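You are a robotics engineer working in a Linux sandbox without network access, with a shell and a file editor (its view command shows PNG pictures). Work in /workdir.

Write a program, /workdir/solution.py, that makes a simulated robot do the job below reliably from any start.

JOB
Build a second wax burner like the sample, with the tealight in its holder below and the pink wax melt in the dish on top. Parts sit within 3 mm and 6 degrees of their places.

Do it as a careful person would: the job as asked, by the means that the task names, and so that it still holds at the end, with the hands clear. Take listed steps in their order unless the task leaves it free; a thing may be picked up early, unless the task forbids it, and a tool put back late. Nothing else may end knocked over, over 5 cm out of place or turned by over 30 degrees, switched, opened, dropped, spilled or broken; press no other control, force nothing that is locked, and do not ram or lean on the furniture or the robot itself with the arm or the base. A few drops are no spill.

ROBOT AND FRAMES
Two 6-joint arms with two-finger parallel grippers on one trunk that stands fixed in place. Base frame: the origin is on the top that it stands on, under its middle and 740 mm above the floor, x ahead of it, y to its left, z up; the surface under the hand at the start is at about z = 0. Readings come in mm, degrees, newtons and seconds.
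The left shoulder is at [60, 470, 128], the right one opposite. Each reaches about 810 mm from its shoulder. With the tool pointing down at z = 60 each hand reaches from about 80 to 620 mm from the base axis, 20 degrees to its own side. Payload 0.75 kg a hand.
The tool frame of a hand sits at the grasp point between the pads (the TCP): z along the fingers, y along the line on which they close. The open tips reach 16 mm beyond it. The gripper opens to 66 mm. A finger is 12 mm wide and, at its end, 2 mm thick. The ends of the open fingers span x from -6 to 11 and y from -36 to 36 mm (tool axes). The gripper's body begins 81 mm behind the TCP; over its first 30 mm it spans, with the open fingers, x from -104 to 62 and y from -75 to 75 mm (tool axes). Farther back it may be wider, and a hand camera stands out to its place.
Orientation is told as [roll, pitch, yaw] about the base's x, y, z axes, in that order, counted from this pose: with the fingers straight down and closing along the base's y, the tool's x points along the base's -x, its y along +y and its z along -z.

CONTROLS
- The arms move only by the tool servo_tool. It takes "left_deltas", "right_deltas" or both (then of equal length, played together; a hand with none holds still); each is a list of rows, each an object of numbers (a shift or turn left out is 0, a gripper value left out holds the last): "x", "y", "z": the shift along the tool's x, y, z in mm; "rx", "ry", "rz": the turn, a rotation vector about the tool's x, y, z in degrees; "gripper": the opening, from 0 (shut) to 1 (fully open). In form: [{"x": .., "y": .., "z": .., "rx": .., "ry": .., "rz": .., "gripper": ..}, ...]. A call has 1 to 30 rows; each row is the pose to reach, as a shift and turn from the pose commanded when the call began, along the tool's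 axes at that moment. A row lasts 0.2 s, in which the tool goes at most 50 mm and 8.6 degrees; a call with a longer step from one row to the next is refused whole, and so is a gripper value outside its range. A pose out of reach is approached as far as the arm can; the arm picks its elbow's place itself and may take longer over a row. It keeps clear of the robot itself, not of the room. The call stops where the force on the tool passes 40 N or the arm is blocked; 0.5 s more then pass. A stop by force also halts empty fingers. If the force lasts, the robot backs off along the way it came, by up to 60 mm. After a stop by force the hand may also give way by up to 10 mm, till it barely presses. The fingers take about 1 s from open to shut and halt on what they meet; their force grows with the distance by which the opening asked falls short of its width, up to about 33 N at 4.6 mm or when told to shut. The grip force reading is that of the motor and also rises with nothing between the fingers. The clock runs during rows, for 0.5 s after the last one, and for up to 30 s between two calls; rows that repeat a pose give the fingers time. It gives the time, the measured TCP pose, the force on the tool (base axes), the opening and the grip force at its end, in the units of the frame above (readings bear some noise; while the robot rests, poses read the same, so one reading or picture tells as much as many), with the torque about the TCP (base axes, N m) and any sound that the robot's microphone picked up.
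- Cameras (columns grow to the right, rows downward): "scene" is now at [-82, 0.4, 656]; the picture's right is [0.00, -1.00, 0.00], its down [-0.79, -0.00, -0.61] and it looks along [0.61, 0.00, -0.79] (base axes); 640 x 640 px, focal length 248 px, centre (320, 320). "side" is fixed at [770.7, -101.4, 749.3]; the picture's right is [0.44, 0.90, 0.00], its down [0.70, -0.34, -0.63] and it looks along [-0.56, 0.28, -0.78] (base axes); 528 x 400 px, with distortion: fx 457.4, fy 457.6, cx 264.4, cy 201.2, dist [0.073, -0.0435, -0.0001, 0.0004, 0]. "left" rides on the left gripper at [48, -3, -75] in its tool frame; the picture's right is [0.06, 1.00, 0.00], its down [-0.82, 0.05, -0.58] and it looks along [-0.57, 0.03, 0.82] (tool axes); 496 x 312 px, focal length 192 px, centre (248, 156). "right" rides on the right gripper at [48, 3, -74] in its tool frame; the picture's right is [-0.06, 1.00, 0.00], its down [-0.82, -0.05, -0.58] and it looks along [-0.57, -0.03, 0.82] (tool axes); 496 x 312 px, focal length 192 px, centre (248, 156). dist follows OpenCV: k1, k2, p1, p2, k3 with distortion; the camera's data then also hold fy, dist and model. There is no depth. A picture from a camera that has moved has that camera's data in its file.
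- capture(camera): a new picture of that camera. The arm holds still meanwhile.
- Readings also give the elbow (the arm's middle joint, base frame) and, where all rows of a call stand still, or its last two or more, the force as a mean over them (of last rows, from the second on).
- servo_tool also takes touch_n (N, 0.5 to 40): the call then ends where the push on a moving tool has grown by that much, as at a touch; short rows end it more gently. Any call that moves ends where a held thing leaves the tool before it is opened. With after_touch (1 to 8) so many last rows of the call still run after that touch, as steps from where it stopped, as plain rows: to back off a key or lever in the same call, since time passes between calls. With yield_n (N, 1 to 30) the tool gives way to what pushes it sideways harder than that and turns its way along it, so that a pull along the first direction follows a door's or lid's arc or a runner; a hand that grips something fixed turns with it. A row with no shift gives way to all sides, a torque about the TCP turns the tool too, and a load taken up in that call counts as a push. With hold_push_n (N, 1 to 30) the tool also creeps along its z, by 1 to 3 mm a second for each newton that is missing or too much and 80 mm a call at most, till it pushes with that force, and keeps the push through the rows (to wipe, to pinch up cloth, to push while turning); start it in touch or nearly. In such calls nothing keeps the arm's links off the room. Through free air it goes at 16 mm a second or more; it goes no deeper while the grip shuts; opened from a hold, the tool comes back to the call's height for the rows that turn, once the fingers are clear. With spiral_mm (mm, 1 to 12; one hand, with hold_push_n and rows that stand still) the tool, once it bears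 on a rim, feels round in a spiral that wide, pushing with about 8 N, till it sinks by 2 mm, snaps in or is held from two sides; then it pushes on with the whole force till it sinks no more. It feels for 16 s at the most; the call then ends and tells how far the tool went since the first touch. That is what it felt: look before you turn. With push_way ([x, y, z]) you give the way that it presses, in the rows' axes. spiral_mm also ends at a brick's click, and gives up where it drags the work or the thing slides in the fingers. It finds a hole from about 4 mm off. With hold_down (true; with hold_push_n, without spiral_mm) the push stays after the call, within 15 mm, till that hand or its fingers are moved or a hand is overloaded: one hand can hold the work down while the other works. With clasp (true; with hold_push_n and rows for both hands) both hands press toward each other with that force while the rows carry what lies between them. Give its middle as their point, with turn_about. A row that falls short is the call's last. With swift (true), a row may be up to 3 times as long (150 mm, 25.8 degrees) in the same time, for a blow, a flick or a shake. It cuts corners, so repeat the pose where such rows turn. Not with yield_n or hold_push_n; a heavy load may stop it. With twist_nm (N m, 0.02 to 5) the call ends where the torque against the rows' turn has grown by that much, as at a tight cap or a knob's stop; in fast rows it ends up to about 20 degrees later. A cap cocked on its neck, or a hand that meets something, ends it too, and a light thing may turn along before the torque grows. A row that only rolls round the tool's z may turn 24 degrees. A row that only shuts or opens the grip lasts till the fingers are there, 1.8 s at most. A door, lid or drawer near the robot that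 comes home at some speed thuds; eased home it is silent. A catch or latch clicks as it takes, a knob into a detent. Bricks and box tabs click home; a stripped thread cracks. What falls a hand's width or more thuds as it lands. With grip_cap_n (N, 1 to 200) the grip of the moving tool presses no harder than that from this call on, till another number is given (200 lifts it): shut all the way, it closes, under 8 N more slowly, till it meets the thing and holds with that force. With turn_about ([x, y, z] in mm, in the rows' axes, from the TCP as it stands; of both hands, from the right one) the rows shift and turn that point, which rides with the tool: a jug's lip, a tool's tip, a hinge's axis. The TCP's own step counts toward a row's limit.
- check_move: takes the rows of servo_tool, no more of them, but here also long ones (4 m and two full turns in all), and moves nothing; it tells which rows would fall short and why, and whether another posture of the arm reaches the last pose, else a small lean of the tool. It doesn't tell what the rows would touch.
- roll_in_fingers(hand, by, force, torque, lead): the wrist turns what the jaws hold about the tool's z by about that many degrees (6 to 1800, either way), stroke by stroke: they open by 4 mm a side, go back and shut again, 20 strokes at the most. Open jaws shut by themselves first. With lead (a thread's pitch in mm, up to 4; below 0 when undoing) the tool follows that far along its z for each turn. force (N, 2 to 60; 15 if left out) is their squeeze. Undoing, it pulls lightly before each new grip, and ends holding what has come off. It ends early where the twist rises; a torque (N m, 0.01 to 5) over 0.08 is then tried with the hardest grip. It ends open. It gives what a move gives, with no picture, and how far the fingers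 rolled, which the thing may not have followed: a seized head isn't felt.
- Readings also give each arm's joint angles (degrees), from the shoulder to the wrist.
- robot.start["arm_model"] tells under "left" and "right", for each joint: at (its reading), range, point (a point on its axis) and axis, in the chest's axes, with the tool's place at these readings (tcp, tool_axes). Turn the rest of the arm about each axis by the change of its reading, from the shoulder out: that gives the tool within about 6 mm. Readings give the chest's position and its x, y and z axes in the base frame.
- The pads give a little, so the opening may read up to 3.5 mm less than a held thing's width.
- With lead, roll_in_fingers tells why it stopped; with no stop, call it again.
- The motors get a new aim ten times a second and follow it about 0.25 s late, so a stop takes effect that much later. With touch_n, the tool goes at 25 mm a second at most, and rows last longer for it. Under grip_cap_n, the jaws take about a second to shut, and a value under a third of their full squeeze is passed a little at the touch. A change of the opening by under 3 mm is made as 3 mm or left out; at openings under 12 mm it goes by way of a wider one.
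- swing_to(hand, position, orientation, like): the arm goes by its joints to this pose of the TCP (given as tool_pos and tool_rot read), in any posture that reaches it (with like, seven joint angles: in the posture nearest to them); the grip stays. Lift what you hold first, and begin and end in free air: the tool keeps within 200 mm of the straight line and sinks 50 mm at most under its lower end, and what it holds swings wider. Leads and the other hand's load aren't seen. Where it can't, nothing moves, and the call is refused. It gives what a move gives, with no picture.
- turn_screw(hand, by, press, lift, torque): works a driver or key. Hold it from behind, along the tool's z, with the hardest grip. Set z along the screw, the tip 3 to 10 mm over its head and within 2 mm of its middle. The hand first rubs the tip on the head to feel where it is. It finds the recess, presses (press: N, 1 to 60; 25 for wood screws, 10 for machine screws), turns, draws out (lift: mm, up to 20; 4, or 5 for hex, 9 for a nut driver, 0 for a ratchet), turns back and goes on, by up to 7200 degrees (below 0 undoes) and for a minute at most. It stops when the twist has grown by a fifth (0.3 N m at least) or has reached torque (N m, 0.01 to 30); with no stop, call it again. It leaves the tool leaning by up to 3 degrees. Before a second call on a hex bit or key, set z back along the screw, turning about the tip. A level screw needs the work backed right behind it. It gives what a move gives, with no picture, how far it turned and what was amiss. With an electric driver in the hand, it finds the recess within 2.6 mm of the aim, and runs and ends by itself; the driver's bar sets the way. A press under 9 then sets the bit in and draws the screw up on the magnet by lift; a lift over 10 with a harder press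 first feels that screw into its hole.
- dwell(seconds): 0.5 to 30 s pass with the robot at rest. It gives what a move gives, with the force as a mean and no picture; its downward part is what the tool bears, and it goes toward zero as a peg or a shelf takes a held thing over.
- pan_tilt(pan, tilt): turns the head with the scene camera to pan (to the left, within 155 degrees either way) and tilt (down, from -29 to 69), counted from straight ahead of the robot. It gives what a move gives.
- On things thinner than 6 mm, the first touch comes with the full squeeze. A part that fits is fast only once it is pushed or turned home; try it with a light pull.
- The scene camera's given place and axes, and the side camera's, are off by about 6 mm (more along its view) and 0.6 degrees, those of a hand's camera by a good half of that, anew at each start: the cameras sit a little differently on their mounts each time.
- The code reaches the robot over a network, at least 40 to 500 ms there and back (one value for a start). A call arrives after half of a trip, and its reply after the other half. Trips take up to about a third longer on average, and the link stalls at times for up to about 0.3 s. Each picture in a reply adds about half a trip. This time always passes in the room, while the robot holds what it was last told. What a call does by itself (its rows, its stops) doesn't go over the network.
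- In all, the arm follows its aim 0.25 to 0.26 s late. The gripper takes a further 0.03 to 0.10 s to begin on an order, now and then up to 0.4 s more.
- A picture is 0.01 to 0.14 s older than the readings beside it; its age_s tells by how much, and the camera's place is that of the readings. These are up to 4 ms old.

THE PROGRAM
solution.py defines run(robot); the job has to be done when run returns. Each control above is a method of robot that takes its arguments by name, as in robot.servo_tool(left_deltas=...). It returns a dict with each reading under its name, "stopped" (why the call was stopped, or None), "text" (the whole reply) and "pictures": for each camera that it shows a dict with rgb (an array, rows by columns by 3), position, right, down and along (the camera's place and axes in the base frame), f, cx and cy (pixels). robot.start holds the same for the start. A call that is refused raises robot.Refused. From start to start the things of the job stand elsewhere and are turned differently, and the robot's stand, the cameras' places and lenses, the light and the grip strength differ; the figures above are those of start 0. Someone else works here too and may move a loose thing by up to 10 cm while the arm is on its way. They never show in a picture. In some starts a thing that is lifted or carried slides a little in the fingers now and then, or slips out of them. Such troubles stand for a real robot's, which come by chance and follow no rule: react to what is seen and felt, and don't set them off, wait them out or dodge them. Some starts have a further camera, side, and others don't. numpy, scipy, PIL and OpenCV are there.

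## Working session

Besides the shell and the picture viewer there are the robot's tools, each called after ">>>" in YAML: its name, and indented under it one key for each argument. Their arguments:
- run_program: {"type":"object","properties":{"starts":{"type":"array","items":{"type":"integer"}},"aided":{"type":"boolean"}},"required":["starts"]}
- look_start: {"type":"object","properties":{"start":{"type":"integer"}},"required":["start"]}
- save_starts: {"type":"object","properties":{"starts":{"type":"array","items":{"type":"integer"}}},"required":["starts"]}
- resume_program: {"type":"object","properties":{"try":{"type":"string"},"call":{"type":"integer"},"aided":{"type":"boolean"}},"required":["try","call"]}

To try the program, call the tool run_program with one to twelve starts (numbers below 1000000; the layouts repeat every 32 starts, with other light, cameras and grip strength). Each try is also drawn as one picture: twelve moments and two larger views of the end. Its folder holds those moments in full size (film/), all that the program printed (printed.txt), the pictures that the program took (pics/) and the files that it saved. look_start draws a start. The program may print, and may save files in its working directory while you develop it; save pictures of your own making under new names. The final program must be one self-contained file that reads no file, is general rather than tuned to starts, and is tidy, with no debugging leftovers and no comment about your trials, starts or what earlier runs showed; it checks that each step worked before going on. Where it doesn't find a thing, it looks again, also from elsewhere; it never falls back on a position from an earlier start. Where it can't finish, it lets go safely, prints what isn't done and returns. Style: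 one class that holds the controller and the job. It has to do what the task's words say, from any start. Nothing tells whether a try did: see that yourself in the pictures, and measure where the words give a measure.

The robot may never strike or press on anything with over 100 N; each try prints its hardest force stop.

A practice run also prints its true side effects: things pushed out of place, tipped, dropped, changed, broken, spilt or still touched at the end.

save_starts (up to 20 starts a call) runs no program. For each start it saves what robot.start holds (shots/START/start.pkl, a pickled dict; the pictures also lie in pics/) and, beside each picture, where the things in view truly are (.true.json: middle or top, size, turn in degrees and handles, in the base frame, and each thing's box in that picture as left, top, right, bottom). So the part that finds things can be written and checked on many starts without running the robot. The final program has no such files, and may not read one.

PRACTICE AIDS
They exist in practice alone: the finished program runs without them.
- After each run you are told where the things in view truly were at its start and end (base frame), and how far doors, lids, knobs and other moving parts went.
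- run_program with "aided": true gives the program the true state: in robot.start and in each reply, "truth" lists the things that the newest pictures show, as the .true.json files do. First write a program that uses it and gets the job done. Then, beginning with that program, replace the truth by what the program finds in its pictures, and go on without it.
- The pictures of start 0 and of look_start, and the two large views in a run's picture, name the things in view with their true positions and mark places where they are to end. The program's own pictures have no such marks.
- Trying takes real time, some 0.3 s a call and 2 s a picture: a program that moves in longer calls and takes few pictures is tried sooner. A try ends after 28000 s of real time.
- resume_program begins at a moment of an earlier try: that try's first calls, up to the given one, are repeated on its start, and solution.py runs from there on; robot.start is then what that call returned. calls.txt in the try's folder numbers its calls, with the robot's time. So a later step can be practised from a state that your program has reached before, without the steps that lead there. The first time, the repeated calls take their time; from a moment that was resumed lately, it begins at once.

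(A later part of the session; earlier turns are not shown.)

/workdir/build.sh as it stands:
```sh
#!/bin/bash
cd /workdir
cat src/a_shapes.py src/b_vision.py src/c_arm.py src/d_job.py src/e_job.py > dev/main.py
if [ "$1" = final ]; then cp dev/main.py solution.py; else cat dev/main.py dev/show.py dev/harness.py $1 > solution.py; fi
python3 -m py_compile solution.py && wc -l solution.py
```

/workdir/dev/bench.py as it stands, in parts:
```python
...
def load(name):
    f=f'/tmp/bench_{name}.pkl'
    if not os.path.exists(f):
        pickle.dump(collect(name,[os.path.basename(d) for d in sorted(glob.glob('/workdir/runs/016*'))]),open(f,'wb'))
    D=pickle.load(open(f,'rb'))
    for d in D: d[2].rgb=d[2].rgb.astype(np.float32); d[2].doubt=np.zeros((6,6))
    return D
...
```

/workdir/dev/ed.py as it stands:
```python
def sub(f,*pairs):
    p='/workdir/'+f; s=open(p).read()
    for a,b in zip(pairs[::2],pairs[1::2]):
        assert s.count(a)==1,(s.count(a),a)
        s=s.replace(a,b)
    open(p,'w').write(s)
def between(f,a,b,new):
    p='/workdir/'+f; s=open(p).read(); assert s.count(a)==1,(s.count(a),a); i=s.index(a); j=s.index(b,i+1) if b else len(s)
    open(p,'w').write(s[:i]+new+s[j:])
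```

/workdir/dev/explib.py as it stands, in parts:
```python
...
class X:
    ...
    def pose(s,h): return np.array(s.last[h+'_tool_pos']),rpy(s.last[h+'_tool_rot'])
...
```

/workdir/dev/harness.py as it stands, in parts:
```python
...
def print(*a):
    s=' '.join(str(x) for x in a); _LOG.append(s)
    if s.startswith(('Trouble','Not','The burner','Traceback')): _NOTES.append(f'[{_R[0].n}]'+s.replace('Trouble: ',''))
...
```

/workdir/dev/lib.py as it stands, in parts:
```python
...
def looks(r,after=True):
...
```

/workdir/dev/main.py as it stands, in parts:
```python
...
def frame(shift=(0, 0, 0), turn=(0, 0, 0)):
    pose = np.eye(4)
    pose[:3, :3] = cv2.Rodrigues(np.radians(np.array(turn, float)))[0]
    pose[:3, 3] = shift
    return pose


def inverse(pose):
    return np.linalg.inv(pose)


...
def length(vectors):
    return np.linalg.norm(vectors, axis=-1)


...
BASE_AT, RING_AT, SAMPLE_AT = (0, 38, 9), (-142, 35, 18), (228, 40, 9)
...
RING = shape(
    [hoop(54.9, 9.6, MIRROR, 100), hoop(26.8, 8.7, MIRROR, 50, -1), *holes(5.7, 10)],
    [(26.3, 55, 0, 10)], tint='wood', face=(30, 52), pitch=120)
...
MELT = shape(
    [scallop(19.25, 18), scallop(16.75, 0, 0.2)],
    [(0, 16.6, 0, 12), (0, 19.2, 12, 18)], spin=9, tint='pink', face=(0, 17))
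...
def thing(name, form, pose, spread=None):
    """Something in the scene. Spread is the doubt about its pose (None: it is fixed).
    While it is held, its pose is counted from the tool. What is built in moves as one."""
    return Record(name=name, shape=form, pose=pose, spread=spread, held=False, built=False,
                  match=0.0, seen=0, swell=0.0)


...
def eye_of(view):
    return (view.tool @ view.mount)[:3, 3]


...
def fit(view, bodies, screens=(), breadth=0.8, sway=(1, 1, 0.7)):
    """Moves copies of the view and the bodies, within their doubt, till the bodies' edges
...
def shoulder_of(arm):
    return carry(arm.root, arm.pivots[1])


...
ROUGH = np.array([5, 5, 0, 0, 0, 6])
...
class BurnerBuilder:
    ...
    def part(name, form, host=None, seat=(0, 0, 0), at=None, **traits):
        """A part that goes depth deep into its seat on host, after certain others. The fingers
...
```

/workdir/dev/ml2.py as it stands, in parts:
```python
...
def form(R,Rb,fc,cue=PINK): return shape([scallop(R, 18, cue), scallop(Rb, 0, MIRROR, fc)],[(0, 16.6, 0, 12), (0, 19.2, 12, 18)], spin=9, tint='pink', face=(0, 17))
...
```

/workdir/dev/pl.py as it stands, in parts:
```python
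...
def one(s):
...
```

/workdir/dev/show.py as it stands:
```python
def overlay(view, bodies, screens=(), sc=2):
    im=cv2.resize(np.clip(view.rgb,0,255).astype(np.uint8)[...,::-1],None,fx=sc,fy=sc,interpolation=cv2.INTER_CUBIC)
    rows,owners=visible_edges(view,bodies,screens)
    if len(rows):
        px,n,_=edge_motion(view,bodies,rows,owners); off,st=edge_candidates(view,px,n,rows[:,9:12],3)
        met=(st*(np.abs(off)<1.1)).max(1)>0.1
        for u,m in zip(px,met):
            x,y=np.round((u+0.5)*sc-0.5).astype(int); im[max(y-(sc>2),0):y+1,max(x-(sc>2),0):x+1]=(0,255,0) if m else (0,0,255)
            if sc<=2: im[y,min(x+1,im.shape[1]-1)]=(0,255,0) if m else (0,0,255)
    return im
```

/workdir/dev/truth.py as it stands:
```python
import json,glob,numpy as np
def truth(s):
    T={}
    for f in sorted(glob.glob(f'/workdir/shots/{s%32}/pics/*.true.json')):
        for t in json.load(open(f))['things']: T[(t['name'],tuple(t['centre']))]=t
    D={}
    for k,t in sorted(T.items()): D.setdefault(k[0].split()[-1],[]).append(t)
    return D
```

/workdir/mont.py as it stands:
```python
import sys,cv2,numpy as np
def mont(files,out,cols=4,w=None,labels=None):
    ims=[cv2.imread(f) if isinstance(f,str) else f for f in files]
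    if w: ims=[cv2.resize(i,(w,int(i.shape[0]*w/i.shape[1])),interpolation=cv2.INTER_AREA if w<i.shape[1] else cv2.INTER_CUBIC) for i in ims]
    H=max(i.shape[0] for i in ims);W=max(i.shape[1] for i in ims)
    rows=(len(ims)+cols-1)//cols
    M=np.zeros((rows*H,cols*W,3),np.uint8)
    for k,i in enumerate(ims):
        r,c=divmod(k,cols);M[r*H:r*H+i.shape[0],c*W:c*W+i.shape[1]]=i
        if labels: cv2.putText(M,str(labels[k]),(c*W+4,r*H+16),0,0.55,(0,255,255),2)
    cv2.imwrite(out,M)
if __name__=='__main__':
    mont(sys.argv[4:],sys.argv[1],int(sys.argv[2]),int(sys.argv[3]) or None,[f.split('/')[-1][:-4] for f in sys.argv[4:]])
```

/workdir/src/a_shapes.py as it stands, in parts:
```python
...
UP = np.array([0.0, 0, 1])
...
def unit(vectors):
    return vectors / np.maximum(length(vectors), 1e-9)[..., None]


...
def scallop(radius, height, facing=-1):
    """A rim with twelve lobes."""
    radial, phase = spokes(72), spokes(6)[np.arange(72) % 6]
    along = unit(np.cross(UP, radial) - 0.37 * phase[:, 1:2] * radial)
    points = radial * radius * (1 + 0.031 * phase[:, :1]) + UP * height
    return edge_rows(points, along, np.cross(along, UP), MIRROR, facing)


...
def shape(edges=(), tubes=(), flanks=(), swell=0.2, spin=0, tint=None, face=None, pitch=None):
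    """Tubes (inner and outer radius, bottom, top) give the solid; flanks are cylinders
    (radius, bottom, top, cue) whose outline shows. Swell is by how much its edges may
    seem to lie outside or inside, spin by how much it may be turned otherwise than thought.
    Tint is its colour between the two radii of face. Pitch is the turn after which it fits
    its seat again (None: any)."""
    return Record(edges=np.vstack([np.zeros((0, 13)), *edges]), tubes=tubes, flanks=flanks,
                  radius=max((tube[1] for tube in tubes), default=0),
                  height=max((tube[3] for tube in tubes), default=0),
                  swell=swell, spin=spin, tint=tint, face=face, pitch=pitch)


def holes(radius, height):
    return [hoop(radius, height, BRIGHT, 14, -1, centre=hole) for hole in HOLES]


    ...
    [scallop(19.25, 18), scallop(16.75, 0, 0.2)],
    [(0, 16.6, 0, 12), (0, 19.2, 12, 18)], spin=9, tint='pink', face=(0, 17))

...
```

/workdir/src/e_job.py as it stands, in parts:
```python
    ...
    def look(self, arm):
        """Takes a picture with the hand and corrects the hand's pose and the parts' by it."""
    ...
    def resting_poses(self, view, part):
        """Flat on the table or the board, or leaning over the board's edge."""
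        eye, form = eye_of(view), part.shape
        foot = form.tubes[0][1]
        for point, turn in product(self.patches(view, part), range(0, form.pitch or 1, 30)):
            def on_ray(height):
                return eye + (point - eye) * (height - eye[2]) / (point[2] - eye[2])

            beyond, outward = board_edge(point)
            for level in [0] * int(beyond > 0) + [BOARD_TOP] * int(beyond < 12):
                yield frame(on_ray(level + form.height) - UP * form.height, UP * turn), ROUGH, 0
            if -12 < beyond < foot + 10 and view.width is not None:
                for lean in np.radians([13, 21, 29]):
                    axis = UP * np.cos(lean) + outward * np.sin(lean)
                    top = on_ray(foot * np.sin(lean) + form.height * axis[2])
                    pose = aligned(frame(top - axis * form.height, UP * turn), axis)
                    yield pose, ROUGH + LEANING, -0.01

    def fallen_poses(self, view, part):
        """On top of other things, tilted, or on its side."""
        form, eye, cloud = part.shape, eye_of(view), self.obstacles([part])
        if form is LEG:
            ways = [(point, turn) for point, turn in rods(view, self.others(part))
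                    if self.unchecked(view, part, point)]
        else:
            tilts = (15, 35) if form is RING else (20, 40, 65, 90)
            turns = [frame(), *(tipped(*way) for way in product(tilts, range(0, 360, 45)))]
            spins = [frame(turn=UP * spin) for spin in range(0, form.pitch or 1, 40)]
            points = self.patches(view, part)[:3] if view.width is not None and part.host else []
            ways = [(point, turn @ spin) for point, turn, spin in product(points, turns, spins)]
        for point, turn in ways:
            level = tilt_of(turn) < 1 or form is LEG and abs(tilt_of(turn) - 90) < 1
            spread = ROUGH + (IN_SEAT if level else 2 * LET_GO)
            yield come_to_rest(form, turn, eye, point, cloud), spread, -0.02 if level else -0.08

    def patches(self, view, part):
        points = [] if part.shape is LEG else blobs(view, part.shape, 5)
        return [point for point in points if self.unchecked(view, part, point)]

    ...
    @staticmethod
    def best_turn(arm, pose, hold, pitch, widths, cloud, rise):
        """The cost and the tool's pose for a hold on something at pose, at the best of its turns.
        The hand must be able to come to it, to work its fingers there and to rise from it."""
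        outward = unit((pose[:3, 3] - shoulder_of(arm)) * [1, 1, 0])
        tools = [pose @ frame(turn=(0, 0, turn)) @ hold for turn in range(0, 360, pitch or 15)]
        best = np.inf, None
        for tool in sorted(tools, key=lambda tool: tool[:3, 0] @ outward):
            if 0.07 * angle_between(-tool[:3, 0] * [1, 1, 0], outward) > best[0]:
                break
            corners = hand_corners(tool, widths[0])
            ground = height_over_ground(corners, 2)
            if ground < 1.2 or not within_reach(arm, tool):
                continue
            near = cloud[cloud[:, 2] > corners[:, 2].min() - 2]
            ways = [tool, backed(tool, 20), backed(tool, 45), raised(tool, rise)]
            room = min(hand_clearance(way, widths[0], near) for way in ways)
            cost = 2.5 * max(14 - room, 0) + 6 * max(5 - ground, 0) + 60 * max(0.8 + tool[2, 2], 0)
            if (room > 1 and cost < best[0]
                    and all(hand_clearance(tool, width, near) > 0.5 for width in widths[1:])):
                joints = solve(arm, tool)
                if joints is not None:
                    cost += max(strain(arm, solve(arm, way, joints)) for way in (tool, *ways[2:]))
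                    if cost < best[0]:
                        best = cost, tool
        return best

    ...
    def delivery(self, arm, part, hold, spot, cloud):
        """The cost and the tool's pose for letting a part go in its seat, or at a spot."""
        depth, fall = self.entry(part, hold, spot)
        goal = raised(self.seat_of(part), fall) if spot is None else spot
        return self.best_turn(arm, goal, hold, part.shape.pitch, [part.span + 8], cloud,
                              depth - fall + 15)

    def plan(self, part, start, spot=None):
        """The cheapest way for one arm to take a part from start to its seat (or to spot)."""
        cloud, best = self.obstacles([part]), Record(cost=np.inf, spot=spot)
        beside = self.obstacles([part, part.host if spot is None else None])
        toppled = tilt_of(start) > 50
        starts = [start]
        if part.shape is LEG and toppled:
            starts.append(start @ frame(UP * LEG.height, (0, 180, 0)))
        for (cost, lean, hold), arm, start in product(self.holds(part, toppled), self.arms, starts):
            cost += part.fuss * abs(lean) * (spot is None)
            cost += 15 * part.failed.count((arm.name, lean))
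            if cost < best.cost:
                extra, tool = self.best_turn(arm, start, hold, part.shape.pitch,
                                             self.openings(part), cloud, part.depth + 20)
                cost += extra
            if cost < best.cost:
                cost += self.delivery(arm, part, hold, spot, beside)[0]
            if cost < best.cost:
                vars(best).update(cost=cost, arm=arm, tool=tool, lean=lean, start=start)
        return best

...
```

```bash
cd /workdir; ls start0/pics shots/0/pics 2>/dev/null | head -30; python - <<'E'
import json,glob
f=glob.glob('shots/0/pics/*scene*.true.json')[0]
d=json.load(open(f)); 
print(type(d), list(d.keys()) if isinstance(d,dict) else '')
for t in (d if isinstance(d,list) else d.get('things',[])): print(t)
E
grep -h "melt  at\|search melt" runs/018_start{32,36,40,46}/log.txt | awk 'NR%1==0' | grep "search melt" | cut -c1-120
```

```text
shots/0/pics:
000_left.json
000_left.png
000_left.true.json
000_right.json
000_right.png
000_right.true.json
000_scene.json
000_scene.png
000_scene.true.json
000_side.json
000_side.png
000_side.true.json

start0/pics:
000_left.json
000_left.png
000_right.json
000_right.png
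000_scene.json
000_scene.png
000_side.json
000_side.png
<class 'dict'> ['time_s', 'things']
{'name': 'burner base', 'centre': [368.0, 184.0, 18.0], 'size': [112.0, 112.0, 18.0], 'yaw': 86.0, 'tilt': 0, 'foot_top_z': [9.0, 27.0], 'box': [242, 312, 280, 345]}
{'name': 'brass leg', 'centre': [448.0, 291.0, 65.0], 'size': [13.0, 13.0, 103.0], 'yaw': 86.0, 'tilt': 0, 'foot_top_z': [14.0, 117.0], 'box': [222, 286, 234, 308]}
{'name': 'brass leg', 'centre': [398.0, 294.0, 65.0], 'size': [13.0, 13.0, 103.0], 'yaw': 86.0, 'tilt': 0, 'foot_top_z': [14.0, 117.0], 'box': [217, 299, 230, 320]}
{'name': 'brass leg', 'centre': [348.0, 297.0, 65.0], 'size': [13.0, 13.0, 103.0], 'yaw': 86.0, 'tilt': 0, 'foot_top_z': [14.0, 117.0], 'box': [211, 312, 225, 334]}
{'name': 'tealight holder', 'centre': [465.0, 120.0, 18.0], 'size': [48.0, 48.0, 18.0], 'yaw': 86.0, 'tilt': 0, 'foot_top_z': [9.0, 27.0], 'box': [277, 298, 292, 312]}
{'name': 'white tealight', 'centre': [377.0, -91.0, 21.0], 'size': [38.0, 38.0, 23.0], 'yaw': 53.0, 'tilt': 0, 'foot_top_z': [9.0, 32.0], 'box': [344, 320, 356, 333]}
{'name': 'burner ring', 'centre': [363.0, 42.0, 23.0], 'size': [110.0, 110.0, 10.0], 'yaw': 86.0, 'tilt': 0, 'foot_top_z': [18.0, 28.0], 'box': [289, 314, 325, 345]}
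{'name': 'melt dish', 'centre': [251.0, -108.0, 13.0], 'size': [58.0, 58.0, 26.0], 'yaw': -75.0, 'tilt': 0, 'foot_top_z': [0.0, 26.0], 'box': [348, 352, 370, 374]}
{'name': 'pink wax melt', 'centre': [452.0, -67.0, 18.0], 'size': [39.0, 39.0, 18.0], 'yaw': -41.0, 'tilt': 0, 'foot_top_z': [9.0, 27.0], 'box': [336, 303, 347, 314]}
{'name': 'sample burner', 'centre': [380.0, 412.0, 70.0], 'size': [112.0, 112.0, 122.0], 'yaw': 86.0, 'tilt': 0, 'foot_top_z': [9.0, 131.0], 'box': [154, 290, 209, 341]}
{'name': 'teal kit board', 'centre': [406.0, 182.0, 15.0], 'size': [600.0, 210.0, 29.0], 'yaw': 86.0, 'tilt': 0, 'foot_top_z': [0.0, 29.0], 'box': [159, 292, 359, 355]}
  search melt True [-245.2  -62.3    9. ] ax(-0.0,0.0) yaw 5.8 1.00/100 TRUE [-245.2  -63.3   18. ] tilt 0
  search melt True [-245.8  -61.7    9. ] ax(0.0,0.0) yaw 7.4 1.00/96 TRUE [-245.2  -63.3   18. ] tilt 0
  search melt True [-180.6  260.     0. ] ax(0.0,-0.0) yaw 44.7 1.00/92 TRUE [-184.4  257.8    9. ] tilt 0
  search melt True [  1.8  39.  109. ] ax(0.0,0.0) yaw -12.8 0.99/72 TRUE [  0.3  38.1 118. ] tilt 0
  search melt True [-168.7  153.1    0. ] ax(-0.0,0.0) yaw 9.8 1.00/96 TRUE [-168.3  153.4    9. ] tilt 0
  search melt True [-167.4  154.1    0. ] ax(0.0,0.0) yaw 10.7 1.00/72 TRUE [-168.3  153.4    9. ] tilt 0
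  search melt True [  1.9  37.9 109. ] ax(0.0,0.0) yaw -0.2 1.00/72 TRUE [  0.1  37.1 118. ] tilt 0
  search melt True [-296.6   47.9    9. ] ax(-0.0,0.0) yaw -1.0 1.00/99 TRUE [-296.6   47.3   18. ] tilt 0
  search melt True [-296.7   48.9    9. ] ax(0.0,0.0) yaw -1.3 1.00/100 TRUE [-296.6   47.3   18. ] tilt 0
  search melt True [-200.   260.2    0. ] ax(-0.0,-0.0) yaw 15.0 1.00/72 TRUE [-202.1  258.3    9. ] tilt 0
  search melt True [  2.8  39.6 109. ] ax(-0.0,-0.0) yaw -1.5 0.99/73 TRUE [  1.9  39.4 118. ] tilt 0
  search melt True [-266.1  148.9    0. ] ax(0.0,0.0) yaw -5.3 1.00/96 TRUE [-265.2  151.1    9. ] tilt 0
  search melt True [-266.1  150.     0. ] ax(-0.0,-0.0) yaw -6.7 1.00/93 TRUE [-265.2  151.1    9. ] tilt 0
  search melt True [  1.4  39.  109. ] ax(-0.0,-0.0) yaw 0.4 1.00/72 TRUE [  0.   38.2 118. ] tilt 0
```

View /workdir/runs/018_start45/film.png

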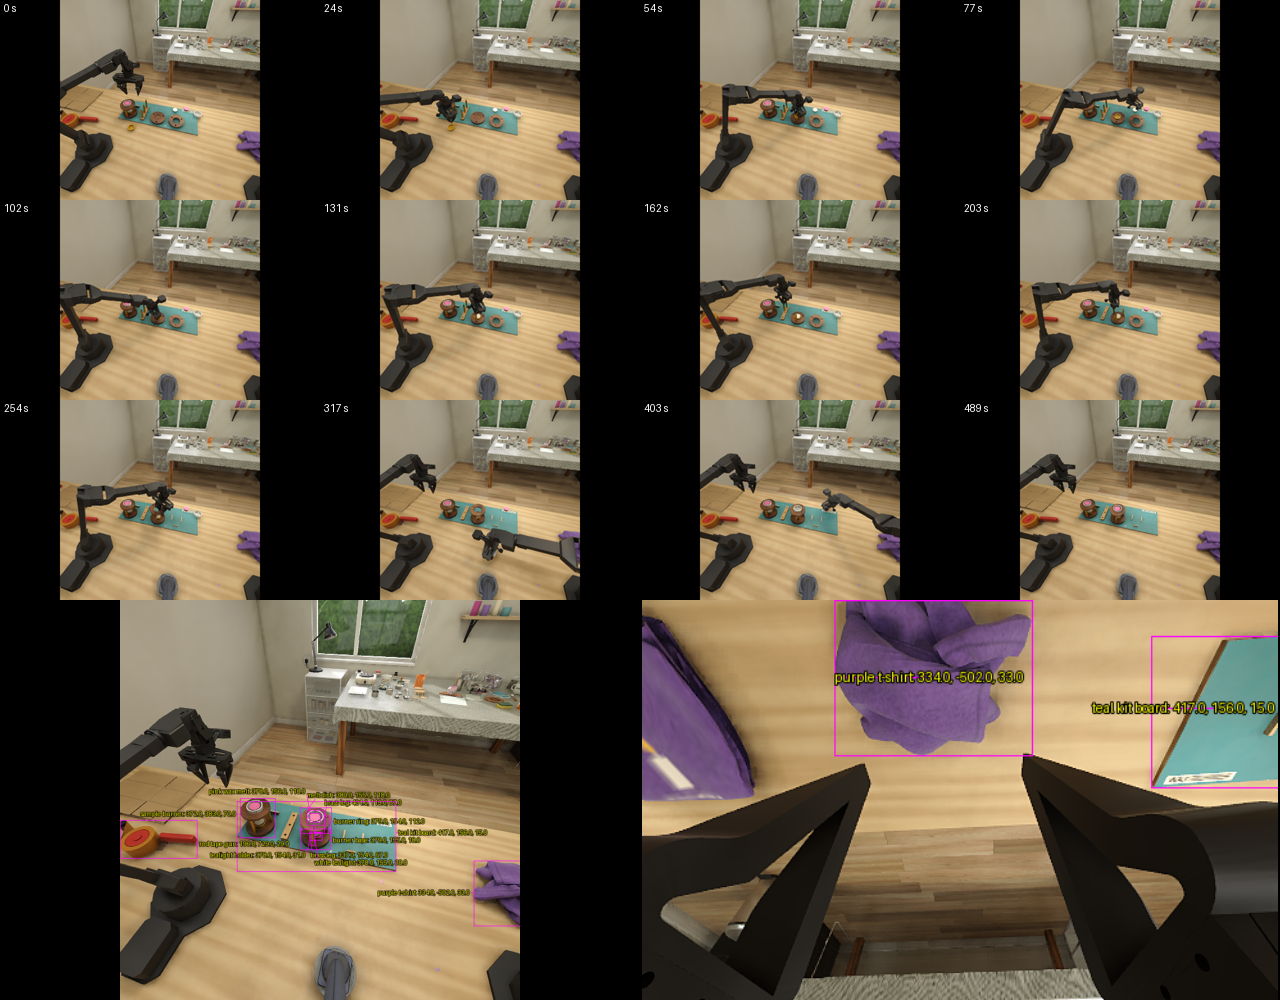

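```bash
cd /workdir/dev; cat m.py; cat z2.py; ls ../runs/018_start36/pics | head -8
```

```text
# usage: m.py run n1 n2 ... [-c x,y,w,h] [-r] [-k cols] [-w width]  -> pics/z.png
import sys,glob,cv2; sys.path.insert(0,'/workdir')
from mont import mont
a=sys.argv[1:]; o={}
for k in ('-c','-k','-w'):
    if k in a: i=a.index(k); o[k]=a[i+1]; del a[i:i+2]
raw='-r' in a
if raw: a.remove('-r')
ims=[];lab=[]
for n in a:
    if not n.isdigit() or len(ims)==0 and 'd' not in o: o['d']=sorted(glob.glob(f'/workdir/runs/{n}*'))[0]; continue
    d=o['d']; n=int(n)
    if raw:
        f=[x for x in glob.glob(f'{d}/pics/{n:03d}_*.png')][0]; im=cv2.resize(cv2.imread(f),None,fx=2,fy=2,interpolation=cv2.INTER_CUBIC)
    else: im=cv2.imread(f'{d}/L{n:03d}.jpg')
    if '-c' in o: x,y,w,h=[2*int(v) for v in o['-c'].split(',')]; im=im[y:y+h,x:x+w]
    ims.append(im); lab.append(n)
mont(ims,'/workdir/pics/z.png',int(o.get('-k',3)),int(o.get('-w',520)),lab)
from lib import *
ims=[];lab=[]
a=sys.argv[1:]; name=a[0]; half=int(a[1]); sc=int(a[2])
for spec in a[3:]:
    r,n=spec.split(':'); L=looks(r)
    for k in n.split(','):
        v,B=L[int(k)]
        for draw in (False,True):
            ims.append(zoom(v,B,named(B,name),half,sc,draw)); lab.append(f'{r[4:]} {k}')
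mont(ims,'/workdir/pics/z.png',4,450,lab)
000_left.json
000_left.png
000_right.json
000_right.png
000_scene.json
000_scene.png
000_side.json
000_side.png
```

```bash
cd /workdir/dev; cat lib.py | head -50; cat > sm.py <<'E'
from lib import *
import sys
for r in ('018_start36','018_start40','018_start47'):
    L=looks(r); out=[]
    for k,(v,B) in L.items():
        P=frame(np.add(SAMPLE_AT,(0,0,100)))
        if length(eye_of(v)-P[:3,3])>230: continue
        res=[]
        for y in (0,10,20):
            b=thing('m',MELT,P@frame(turn=(0,0,y)),np.array([1,1,.3,0,0,3])); w=copy(v); w.doubt=np.zeros((6,6))
            f=fit(w,[b])[1][0]; res.append((round(f.match,2),int(f.seen),round(float(np.degrees(np.arctan2(f.pose[1,0],f.pose[0,0])))%30,1)))
        if res[0][1]>50: out.append((k,max(res)))
    print(r,out[:8])
E
python sm.py
```

```text
import sys,pickle,glob,json,time; sys.path[:0]=['/workdir','/workdir/dev']
exec(open('/workdir/dev/main.py').read()+open('/workdir/dev/show.py').read())
from mont import mont
np.set_printoptions(precision=2,suppress=True,linewidth=220)
FORM=dict(board=BOARD,rack=shape(),base=BASE,holder=HOLDER,tealight=TEALIGHT,leg=LEG,ring=RING,dish=DISH,melt=MELT)
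class Fake:
    Refused=KeyError
    def __init__(s,st): s.start=st
JOB=BurnerBuilder(Fake(pickle.load(open('/workdir/shots/0/start.pkl','rb'))))
def rundir(r): return sorted(glob.glob(f'/workdir/runs/{r}*'))[0]
def picfiles(r):
    d=rundir(r); fs=[f for f in sorted(glob.glob(d+'/pics/*.png'),key=lambda f:int(f.split('/')[-1].split('_')[0])) if '/000_' not in f]
    ns=[int(l.split()[0]) for l in open(d+'/calls.txt') if 'capture' in l]
    return dict(zip(ns,fs))
def looks(r,after=True):
    out={}; PF=picfiles(r)
    for n,h,who,w,t0,b0,b1 in pickle.load(open(rundir(r)+'/dump.pkl','rb'))[0]:
        if w.rgb is None: w.rgb=cv2.imread(PF[n])[...,::-1]
        v=make_view(dict(rgb=w.rgb,f=w.f,cx=w.centre[0]+.5,cy=w.centre[1]+.5),w.tool if after else t0,w.mount,np.diag(np.square([1.5,1.5,1.5,.4,.4,.4])),w.width)
        B=[];k=0
        for name,pose,spread,held,*bl in (b1 if after else b0):
            if name=='sample': B.append(copy(JOB.sample[k])); k+=1; continue
            b=thing(name,FORM[name.split()[0]],pose,spread); b.held=held; b.built=bool(bl and bl[0]); B.append(b)
        v.who=who; v.hand=h; out[n]=(v,B)
    return out
def named(B,n): return [b for b in B if b.name==n][0]
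def zoom(v,B,b,half=60,sc=5,draw=True):
    im=overlay(v,B if draw else B[:1],JOB.sample[4:],sc); c=project(v,carry(pose_in(v,b),(0,0,b.shape.height*.7)))[0]
    im=cv2.copyMakeBorder(im,*[half*sc]*4,0); x,y=(c*sc).astype(int); return im[max(y,0):max(y,0)+2*half*sc,max(x,0):max(x,0)+2*half*sc]
018_start36 [(61, (np.float64(0.92), 97, 14.5)), (65, (np.float64(0.76), 76, 15.3)), (70, (np.float64(0.7), 57, 28.9))]
018_start40 [(60, (np.float64(0.89), 98, 14.8)), (62, (np.float64(0.85), 99, 15.0)), (80, (np.float64(0.9), 61, 14.7))]
018_start47 [(113, (np.float64(0.95), 97, 14.5)), (116, (np.float64(0.76), 74, 14.8)), (122, (np.float64(0.59), 51, 25.2))]
```

```bash
cd /workdir/dev; cat pl.py; grep -h "plan ring" ../runs/01[678]_*/log.txt | cut -c1-110; grep -A12 "== ring put" ../runs/018_start45/log.txt | cut -c1-200 | head -8
```

```text
from lib import *
from truth import truth
def setup(s):
    st=pickle.load(open(f'/workdir/shots/{s}/start.pkl','rb')); b=BurnerBuilder(Fake(st))
    T=truth(s); bd=(T.get('board') or T['base'])[0]; K=frame((*bd['centre'][:2],0),(0,0,bd['yaw']))@frame((0,0 if 'board' in T else -38,0))
    b.room=inverse(K)
    for a in b.arms: a.root=b.room@a.root
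    b.overview=b.head_view(st['pictures']['scene'],b.room)
    for p in b.parts:
        if p.name in('holder','tealight','dish','melt'):
            t=T.get(p.name,[None])[0]
            if t is None: continue
            c=carry(b.room,t['centre']); out=board_edge(c)[1]; a=np.radians(t['tilt']); ax=UP*np.cos(a)+out*np.sin(a)
            p.pose=aligned(frame(c-ax*t['size'][2]/2),ax); p.sighted=True; p.tilt=t['tilt']
    return b
def desc(pl): return 'None' if pl.cost==np.inf else f"{pl.arm.name[0]}{pl.cost:.0f}/{pl.lean}"
def one(s):
    b=setup(s); out=[]; t=time.time()
    for p in b.parts:
        if p.pose is None: out.append(p.name+' ?'); p.pose=b.seat_of(p); continue
        txt=p.name[:3]+(f'^{p.tilt}' if getattr(p,'tilt',0) else '')
        for k in range(3):
            pl=b.choose(p); spot=pl.spot; txt+=' '+desc(pl)
            if spot is None or pl.cost==np.inf: break
            txt+=f'>{spot[0,3]:.0f},{spot[1,3]:.0f}'; p.pose=spot
        p.pose=b.seat_of(p); p.built=True; out.append(txt)
    return f'{s} '+' | '.join(out)+f' {time.time()-t:.0f}s'
if __name__=='__main__':
    from multiprocessing import Pool
    for r in Pool(2).imap(one,[int(a) for a in sys.argv[1:]] or range(32)): print(r,flush=True)
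  plan ring left cost 8 q [61.1 45.7 57.6 -7.1 76.2 23.8] lean 0 spot None 0.1s
  plan ring left cost 7 q [ 45.9  38.5  69.8   2.2  71.7 -32.1] lean 0 spot None 0.0s
  plan ring left cost 9 q [ 55.4  39.1  68.5  -1.2  75.5 -96.8] lean 0 spot None 0.1s
  plan ring left cost 9 q [ 51.7  33.7  78.7   0.5  69.7 -94.4] lean 0 spot None 0.0s
  plan ring left cost 4 q [ 46.5  -6.  138.1   1.4  46.5  16.6] lean 0 spot None 0.0s
  plan ring left cost 7 q [58.5 35.3 75.1  2.6 67.4 27.6] lean 0 spot None 0.0s
  plan ring left cost 8 q [60.4 45.  58.3 -3.  77.3 30.6] lean 0 spot None 0.1s
  plan ring left cost 10 q [ 55.8  35.1  75.8   3.7  67.3 -93.1] lean 0 spot None 0.1s
  plan ring left cost 4 q [56.6 39.7 67.2  3.4 74.1 20.5] lean 0 spot None 0.0s
  plan ring left cost 9 q [ 54.7  36.   74.5   1.2  68.2 -97.3] lean 0 spot None 0.1s
  plan ring left cost 3 q [57.9 38.  70.7 -1.4 72.6 15.6] lean 0 spot None 0.0s
  plan ring left cost 5 q [ 57.    7.8 120.    2.3  53.2  22.1] lean 0 spot None 0.0s
  plan ring left cost 6 q [59.5 44.3 59.6 -1.7 75.1 25.7] lean 0 spot None 0.1s
  plan ring left cost 5 q [52.5 38.2 70.2  0.9 71.5 21.7] lean 0 spot None 0.1s
  plan ring left cost 6 q [57.9 45.2 58.  -1.4 74.8 23.7] lean 0 spot None 0.2s
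  plan ring left cost 10 q [ 56.9  34.2  77.9  -2.8  70.8 -97.3] lean 0 spot None 0.1s
  plan ring left cost 7 q [60.1 38.4 69.6 -0.1 73.1 24.3] lean 0 spot None 0.1s
  plan ring left cost 4 q [55.4 34.6 76.9 -1.8 68.2 17.8] lean 0 spot None 0.2s
  plan ring left cost 10 q [ 58.5  33.5  79.6  -3.9  66.7 -92. ] lean 0 spot None 0.1s
  plan ring left cost 6 q [ 58.1   2.4 127.5   2.7  48.   29.1] lean 0 spot None 0.0s
  plan ring left cost 5 q [54.5 41.8 63.4  3.4 75.4 21.2] lean 0 spot None 0.0s
  plan ring left cost 6 q [54.6 41.9 63.3  3.3 75.2 24.2] lean 0 spot None 0.1s
  plan ring left cost 5 q [54.5 32.3 80.5  4.  69.4 20.2] lean 0 spot None 0.1s
  plan ring left cost 9 q [ 57.7  34.3  77.6  -1.2  66.3 -92.9] lean 0 spot None 0.1s
  plan ring left cost 5 q [ 55.9   1.1 129.6  -0.5  48.9  25.5] lean 0 spot None 0.1s
  plan ring left cost 6 q [59.5 44.4 59.4 -1.8 75.3 25.9] lean 0 spot None 0.1s
  plan ring left cost 5 q [59.8 43.4 60.4  2.7 77.  18.9] lean 0 spot None 0.1s
  plan ring left cost 5 q [57.7 36.4 73.2  2.7 72.4 22. ] lean 0 spot None 0.0s
  plan ring left cost 7 q [57.2 44.  59.8  3.1 75.7 28.1] lean 0 spot None 0.1s
  plan ring left cost 6 q [57.  44.8 58.1 -1.3 78.7 21.2] lean 0 spot None 0.0s
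  plan ring left cost 6 q [56.5 34.5 76.6  0.5 68.5 27.1] lean 0 spot None 0.0s
  plan ring left cost 8 q [54.5 46.3 55.3  1.7 80.  17.4] lean 0 spot None 0.0s
  plan ring left cost 9 q [ 54.1  40.3  66.5  -1.   76.  -96.6] lean 0 spot None 0.1s
  plan ring left cost 5 q [56.7 43.4 60.5  2.6 75.7 21.8] lean 0 spot None 0.0s
  plan ring left cost 8 q [61.1 45.3 58.2 -7.1 75.9 23.4] lean 0 spot None 0.1s
  plan ring left cost 10 q [ 55.9  35.1  75.9   3.7  67.  -93.2] lean 0 spot None 0.1s
  plan ring left cost 17 q [59.4 33.8 76.5  4.1 60.8 29.2] lean 0 spot None 0.1s
  plan ring left cost 9 q [ 54.8  35.8  74.8   1.   68.1 -96.7] lean 0 spot None 0.1s
== ring put 150 242.5
  [152] pass_over<travel n=32 miss [-0.2  2.5  1.   0.1  0.   0.1] F [-2.3  3.7 -1.8] w 27.9
  [153] look left check_load tool [-37.   57.5 149.3] w 27.9 corr [ 0.9 -0.4  0.7 -0.3  0.   0.1] err [-0.5  7.3  0.1 -1.2  2.9  2.4] hits 353/366 base:0.87/30 leg 3:0.98/43 ring:0.94/129 melt:1.00/54
        ring held [ -3.8  40.3 -14.6] ax(0.2,-0.2) yaw -120.3 at [ -0.3  40.3 134.6] ax(0.1,0.3) yaw 119.4 seat miss [-0.2  2.2 27.6 -0.3  0.1 -0. ] TRUE-est [ 0.  -0.3 -1.6] tilt 1 base [-0.2 -0.1 -0
  [154] line<settle n=3 miss [ 0.9  0.4 -1.1 -0.1 -0.1 -0.3] F [-3.   3.2 -1.5] w 27.9
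  [155] line<settle n=2 miss [-0.3 -0.2  0.   0.   0.1 -0.1] F [-2.7  1.9  0. ] w 27.9
  [156] look left check_load tool [-36.5  55.4 136.7] w 27.9 corr [ 0.1  0.  -0.1  0.  -0.  -0.1] err [-0.3  7.2  0.  -1.3  2.8  2.4] hits 357/370 base:0.93/30 holder:1.00/16 leg 3:1.00/31 ring:0.93/1
        ring held [ -3.8  40.3 -14.6] ax(0.3,-0.2) yaw -120.3 at [  0.   38.2 121.9] ax(-0.0,-0.0) yaw 119.3 seat miss [-0.1  0.3 14.9  0.  -0.  -0.3] TRUE-est [-0.4 -0.2 -0.9] tilt 0 base [-0.5  0.1 
```

```bash
cd /workdir; python - <<'E'
import sys; sys.path.insert(0,'dev')
from ed import sub
sub('src/a_shapes.py',
'''unit(np.cross(UP, radial) - 0.37 * phase[:, 1:2] * radial)''','''unit(np.cross(UP, radial) + 0.37 * phase[:, 1:2] * radial)''',
'''(1 + 0.031 * phase[:, :1])''','''(1 - 0.031 * phase[:, :1])''',
'''spin=9, tint='pink', face=(0, 17))''','''spin=9, tint='pink', face=(0, 17), pitch=30)''',
'''    Tint is its colour between the two radii of face. Pitch is the turn after which it fits
    its seat again (None: any)."""''','''    Tint is its colour between the two radii of face. Pitch is the turn after which it looks
    the same again (None: any)."""''',
'''def holes(radius, height):''','''def unlike_turns(form):
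    """A few turns about its axis that cover all the ways in which a shape may look."""
    return [UP * form.pitch * step / 4 for step in range(4)] if form.pitch else [UP * 0]


def holes(radius, height):''')
sub('src/e_job.py',
'''product(self.patches(view, part), range(0, form.pitch or 1, 30)):''','''product(self.patches(view, part), unlike_turns(form)):''',
'''- UP * form.height, UP * turn), ROUGH, 0''','''- UP * form.height, turn), ROUGH, 0''',
'''axis * form.height, UP * turn), axis)''','''axis * form.height, turn), axis)''',
'''            spins = [frame(turn=UP * spin) for spin in range(0, form.pitch or 1, 40)]
''','''            spins = [frame(turn=spin) for spin in unlike_turns(form)[::1 + (form is MELT)]]
''',
'''        The hand must be able to come to it, to work its fingers there and to rise from it."""
        outward = unit((pose[:3, 3] - shoulder_of(arm)) * [1, 1, 0])
        tools = [pose @ frame(turn=(0, 0, turn)) @ hold for turn in range(0, 360, pitch or 15)]
        best = np.inf, None
        for tool in sorted(tools, key=lambda tool: tool[:3, 0] @ outward):
''','''        The hand must be able to come to it, to work its fingers there and to rise from it.
        What is not round rather keeps the turn that it has."""
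        outward = unit((pose[:3, 3] - shoulder_of(arm)) * [1, 1, 0])
        tools = [pose @ frame(turn=(0, 0, turn)) @ hold for turn in range(0, 360, pitch or 15)]
        best = np.inf, None
        for tool in sorted(tools, key=lambda tool: tool[:3, 0] @ outward):
''',
'''            cost = 2.5 * max(14 - room, 0) + 6 * max(5 - ground, 0) + 60 * max(0.8 + tool[2, 2], 0)
''','''            cost = 2.5 * max(14 - room, 0) + 6 * max(5 - ground, 0) + 60 * max(0.8 + tool[2, 2], 0)
            cost += 0.08 * pitch if pitch and tool is not tools[0] else 0
''')
sub('src/e_job.py','''unlike_turns(form)[::1 + (form is MELT)]]''','''unlike_turns(form)]''')
E
./build.sh; cd dev; time python pl.py 2>&1 | cut -c1-200
```

```text
1785 solution.py
0 hol l1/0 | tea l23/22 | leg l12/0 | leg l13/0 | leg l3/0 | rin l17/0 | dis l22/22 | mel r11/12>-180,260 l9/0 2s
1 hol l2/0 | tea r1/0>-180,240 l1/0 | leg l13/0 | leg l13/0 | leg l3/0 | rin l18/0 | dis l22/22 | mel r3/0>-180,240 l6/0 3s
2 hol l0/0 | tea^15 r51/42 | leg l13/0 | leg l12/0 | leg l2/0 | rin l16/0 | dis^18 r3/0>-140,240 l7/0 | mel^23 r8/0>-140,240 l7/0 3s
3 hol l1/0 | tea l42/32 | leg l13/0 | leg l13/0 | leg l3/0 | rin l17/0 | dis l15/12 | mel^30 l62/42>-60,180 l5/0 3s
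4 hol l1/0 | tea^19 l50/32 | leg l12/0 | leg l13/0 | leg l3/0 | rin l17/0 | dis^12 l46/32 | mel l8/0 2s
5 hol l0/0 | tea^17 r5/0>-240,240 l0/0 | leg l12/0 | leg l12/0 | leg l2/0 | rin l18/0 | dis^18 l10/0 | mel^22 l43/32>-60,180 l5/0 3s
6 hol l18/22 | tea l16/12 | leg l13/0 | leg l12/0 | leg l2/0 | rin l16/0 | dis l45/32 | mel r4/0>-140,260 l10/0 3s
7 hol l3/0 | tea l4/0 | leg r20/-12 | leg l21/0 | leg r2/0 | rin l15/0 | dis l9/0 | mel l11/0 4s
8 hol l2/0 | tea^16 l8/0 | leg l13/0 | leg l13/0 | leg l2/0 | rin l18/0 | dis^14 r28/32>-200,260 l8/0 | mel r3/0>-200,260 l6/0 2s
9 hol^15 l40/32 | tea l2/0 | leg l12/0 | leg l13/0 | leg l2/0 | rin l16/0 | dis l13/0 | mel^25 r9/0>-200,240 l6/0 2s
10 hol l4/0 | tea l31/32 | leg l13/0 | leg l13/0 | leg l3/0 | rin l17/0 | dis l33/32 | mel r20/22>-180,260 l6/0 3s
11 hol l8/-12 | tea r10/12>-220,260 l0/0 | leg l13/0 | leg l13/0 | leg l2/0 | rin l18/0 | dis l30/22 | mel r3/0>-220,260 l6/0 4s
12 hol l1/0 | tea^18 r7/0>-160,260 l1/0 | leg l12/0 | leg l13/0 | leg l3/0 | rin l17/0 | dis l32/32 | mel l6/0 3s
13 hol l6/0 | tea l17/22 | leg l13/0 | leg l12/0 | leg l2/0 | rin l16/0 | dis r3/0>-120,260 l7/0 | mel r22/22>-120,260 l7/0 3s
14 hol^17 r17/22>-200,260 l0/0 | tea l4/0 | leg l13/0 | leg l13/0 | leg l2/0 | rin l18/0 | dis l31/32 | mel l17/0 3s
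15 hol l31/32 | tea^27 r9/0>-180,260 l1/0 | leg l12/0 | leg l13/0 | leg l3/0 | rin l17/0 | dis l8/0 | mel r3/0>-180,260 l9/0 4s
16 hol l13/-12 | tea l47/32 | leg l12/0 | leg l12/0 | leg l2/0 | rin l16/0 | dis l22/22 | mel r25/22>-200,260 l6/0 3s
17 hol l8/12 | tea l16/22 | leg l12/0 | leg l12/0 | leg l2/0 | rin l17/0 | dis^23 r4/0>-140,260 l7/0 | mel r14/12>-140,260 l7/0 3s
18 hol l16/22 | tea l7/12 | leg l13/0 | leg l12/0 | leg l2/0 | rin l16/0 | dis^13 r1/0>-160,260 l7/0 | mel l7/0 2s
19 hol r37/22 | tea l1/0 | leg l14/0 | leg l10/0 | leg l1/0 | rin l14/0 | dis l9/0 | mel l5/0 2s
20 hol^16 l2/0 | tea^30 l58/42 | leg l12/0 | leg l13/0 | leg l2/0 | rin l17/0 | dis l14/12 | mel r6/0>-200,240 l9/0 5s
21 hol^16 l42/32 | tea^16 l5/0 | leg l12/0 | leg l12/0 | leg l2/0 | rin l16/0 | dis^18 r2/0>-160,240 l7/0 | mel r5/0>-160,240 l7/0 2s
22 hol^15 r42/32 | tea l8/12 | leg l13/0 | leg l12/0 | leg l2/0 | rin l16/0 | dis l28/22 | mel r4/0>-140,260 l7/0 2s
23 hol r3/0>-200,240 l1/0 | tea l1/0 | leg l13/0 | leg l13/0 | leg l3/0 | rin l17/0 | dis^16 l40/32 | mel r4/0>-200,240 l7/0 2s
24 hol l0/0 | tea l34/32 | leg l12/0 | leg l12/0 | leg l2/0 | rin l17/0 | dis^19 r3/0>-140,260 l7/0 | mel r4/0>-140,260 l7/0 2s
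25 hol l11/-12 | tea^23 l45/32 | leg l13/0 | leg l12/0 | leg l2/0 | rin l18/0 | dis l16/12 | mel r17/22>-220,240 l6/0 2s
26 hol l1/0 | tea l10/12 | leg l12/0 | leg l13/0 | leg l2/0 | rin l17/0 | dis l16/12 | mel r7/0>-180,220 l7/0 2s
27 hol l2/0 | tea r23/22 | leg r10/0 | leg r21/0 | leg r2/0 | rin l18/0 | dis l9/0 | mel l2/0 2s
28 hol^15 l50/32 | tea l9/12 | leg l13/0 | leg l13/0 | leg l2/0 | rin l17/0 | dis l19/12 | mel r15/12>-220,260 l6/0 2s
29 hol l49/32 | tea^16 r51/42 | leg l13/0 | leg l12/0 | leg l2/0 | rin l16/0 | dis l19/12 | mel^21 r8/0>-140,240 l7/0 3s
30 hol l3/0 | tea l7/0 | leg r15/0 | leg r22/12 | leg r2/0 | rin l16/0 | dis l10/0 | mel l5/0 2s
31 hol^18 r24/22>-200,260 l1/0 | tea l4/0 | leg l13/0 | leg l13/0 | leg l3/0 | rin l17/0 | dis^23 r3/0>-200,260 l8/0 | mel r26/22>-200,260 l6/0 3s
real	0m52.356s
user	1m41.624s
sys	0m0.364s
```

```bash
cd /workdir; python - <<'E'
import sys; sys.path.insert(0,'dev')
from ed import sub
sub('src/e_job.py',
'''    def best_turn(arm, pose, hold, pitch, widths, cloud, rise):''','''    def best_turn(arm, pose, hold, pitch, widths, cloud, rise, turning=0):''',
'''        What is not round rather keeps the turn that it has."""''','''        Turning is the cost of any turn but the given one."""''',
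'''            cost += 0.08 * pitch if pitch and tool is not tools[0] else 0
''','''            cost += turning * (tool is not tools[0])
''',
'''                              depth - fall + 15)

    def plan''','''                              depth - fall + 15, turning=10 * (part.shape is RING))

    def plan''',
'''self.delivery(arm, part, hold, spot, beside)[0]''','''self.delivery(arm, part, inverse(start) @ tool, spot, beside)[0]''')
E
./build.sh; cd dev; time python pl.py 2>&1 | cut -c1-200 | sed -e 's/leg[^|]*|//g'
```

```text
1785 solution.py
0 hol l1/0 | tea l23/22 |    rin l4/0 | dis l22/22 | mel r9/12>-180,260 l4/0 2s
1 hol l2/0 | tea r1/0>-180,240 l1/0 |    rin l4/0 | dis l22/22 | mel r0/0>-180,240 l1/0 2s
2 hol l0/0 | tea^15 r51/42 |    rin l9/0 | dis^18 r3/0>-140,240 l7/0 | mel^23 r5/0>-140,240 l2/0 2s
3 hol l1/0 | tea l42/32 |    rin l4/0 | dis l15/12 | mel^30 l57/42>-60,180 l1/0 2s
4 hol l1/0 | tea^19 l50/32 |    rin l5/0 | dis^12 l46/32 | mel l3/0 2s
5 hol l0/0 | tea^17 r5/0>-240,240 l0/0 |    rin l3/0 | dis^18 l10/0 | mel^22 l41/32>-60,180 l1/0 2s
6 hol l18/22 | tea l16/12 |    rin l16/0 | dis l45/32 | mel r2/0>-140,260 l5/0 2s
7 hol l3/0 | tea l4/0 |    rin l5/0 | dis l9/0 | mel l8/0 3s
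8 hol l2/0 | tea^16 l8/0 |    rin l4/0 | dis^14 r28/32>-200,260 l8/0 | mel r0/0>-200,260 l1/0 2s
9 hol^15 l40/32 | tea l2/0 |    rin l5/0 | dis l13/0 | mel^25 r9/0>-200,240 l2/0 2s
10 hol l4/0 | tea l31/32 |    rin l6/0 | dis l33/32 | mel r17/22>-180,260 l2/0 2s
11 hol l8/-12 | tea r10/12>-220,260 l0/0 |    rin l4/0 | dis l30/22 | mel l52/12 2s
12 hol l1/0 | tea^18 r7/0>-160,260 l1/0 |    rin l7/0 | dis l32/32 | mel l1/0 2s
13 hol l6/0 | tea l17/22 |    rin l16/0 | dis r3/0>-120,260 l7/0 | mel r20/22>-120,260 l2/0 2s
14 hol^17 r17/22>-200,260 l0/0 | tea l4/0 |    rin l4/0 | dis l31/32 | mel l12/0 2s
15 hol l31/32 | tea^27 r9/0>-180,260 l1/0 |    rin l4/0 | dis l8/0 | mel r3/0>-180,260 l4/0 3s
16 hol l13/-12 | tea l47/32 |    rin l5/0 | dis l22/22 | mel r22/22>-200,260 l2/0 2s
17 hol l8/12 | tea l16/22 |    rin l17/0 | dis^23 r4/0>-140,260 l7/0 | mel r12/12>-140,260 l2/0 3s
18 hol l16/22 | tea l7/12 |    rin l9/0 | dis^13 r1/0>-160,260 l7/0 | mel l2/0 2s
19 hol r37/22 | tea l1/0 |    rin l4/0 | dis l9/0 | mel l1/0 2s
20 hol^16 l2/0 | tea^30 l58/42 |    rin l5/0 | dis l14/12 | mel r4/0>-200,240 l5/0 6s
21 hol^16 l42/32 | tea^16 l5/0 |    rin l5/0 | dis^18 r2/0>-160,240 l7/0 | mel r5/0>-160,240 l2/0 2s
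22 hol^15 r42/32 | tea l8/12 |    rin l16/0 | dis l28/22 | mel r1/0>-140,260 l2/0 2s
23 hol r3/0>-200,240 l1/0 | tea l1/0 |    rin l4/0 | dis^16 l40/32 | mel r1/0>-200,240 l2/0 2s
24 hol l0/0 | tea l34/32 |    rin l17/0 | dis^19 r3/0>-140,260 l7/0 | mel r1/0>-140,260 l2/0 2s
25 hol l11/-12 | tea^23 l45/32 |    rin l3/0 | dis l16/12 | mel r14/22>-220,240 l1/0 2s
26 hol l1/0 | tea l10/12 |    rin l5/0 | dis l16/12 | mel r5/0>-180,220 l2/0 2s
27 hol l2/0 | tea r23/22 |    rin l5/0 | dis l9/0 | mel l1/0 2s
28 hol^15 l50/32 | tea l9/12 |    rin l4/0 | dis l19/12 | mel l54/12 2s
29 hol l49/32 | tea^16 r51/42 |    rin l9/0 | dis l19/12 | mel^21 r8/0>-140,240 l2/0 3s
30 hol l3/0 | tea l7/0 |    rin l5/0 | dis l10/0 | mel l2/0 2s
31 hol^18 r24/22>-200,260 l1/0 | tea l4/0 |    rin l4/0 | dis^23 r3/0>-200,260 l8/0 | mel r23/22>-200,260 l2/0 3s
real	0m43.:00s
user	1m26.721s
sys	0m0.303s
```

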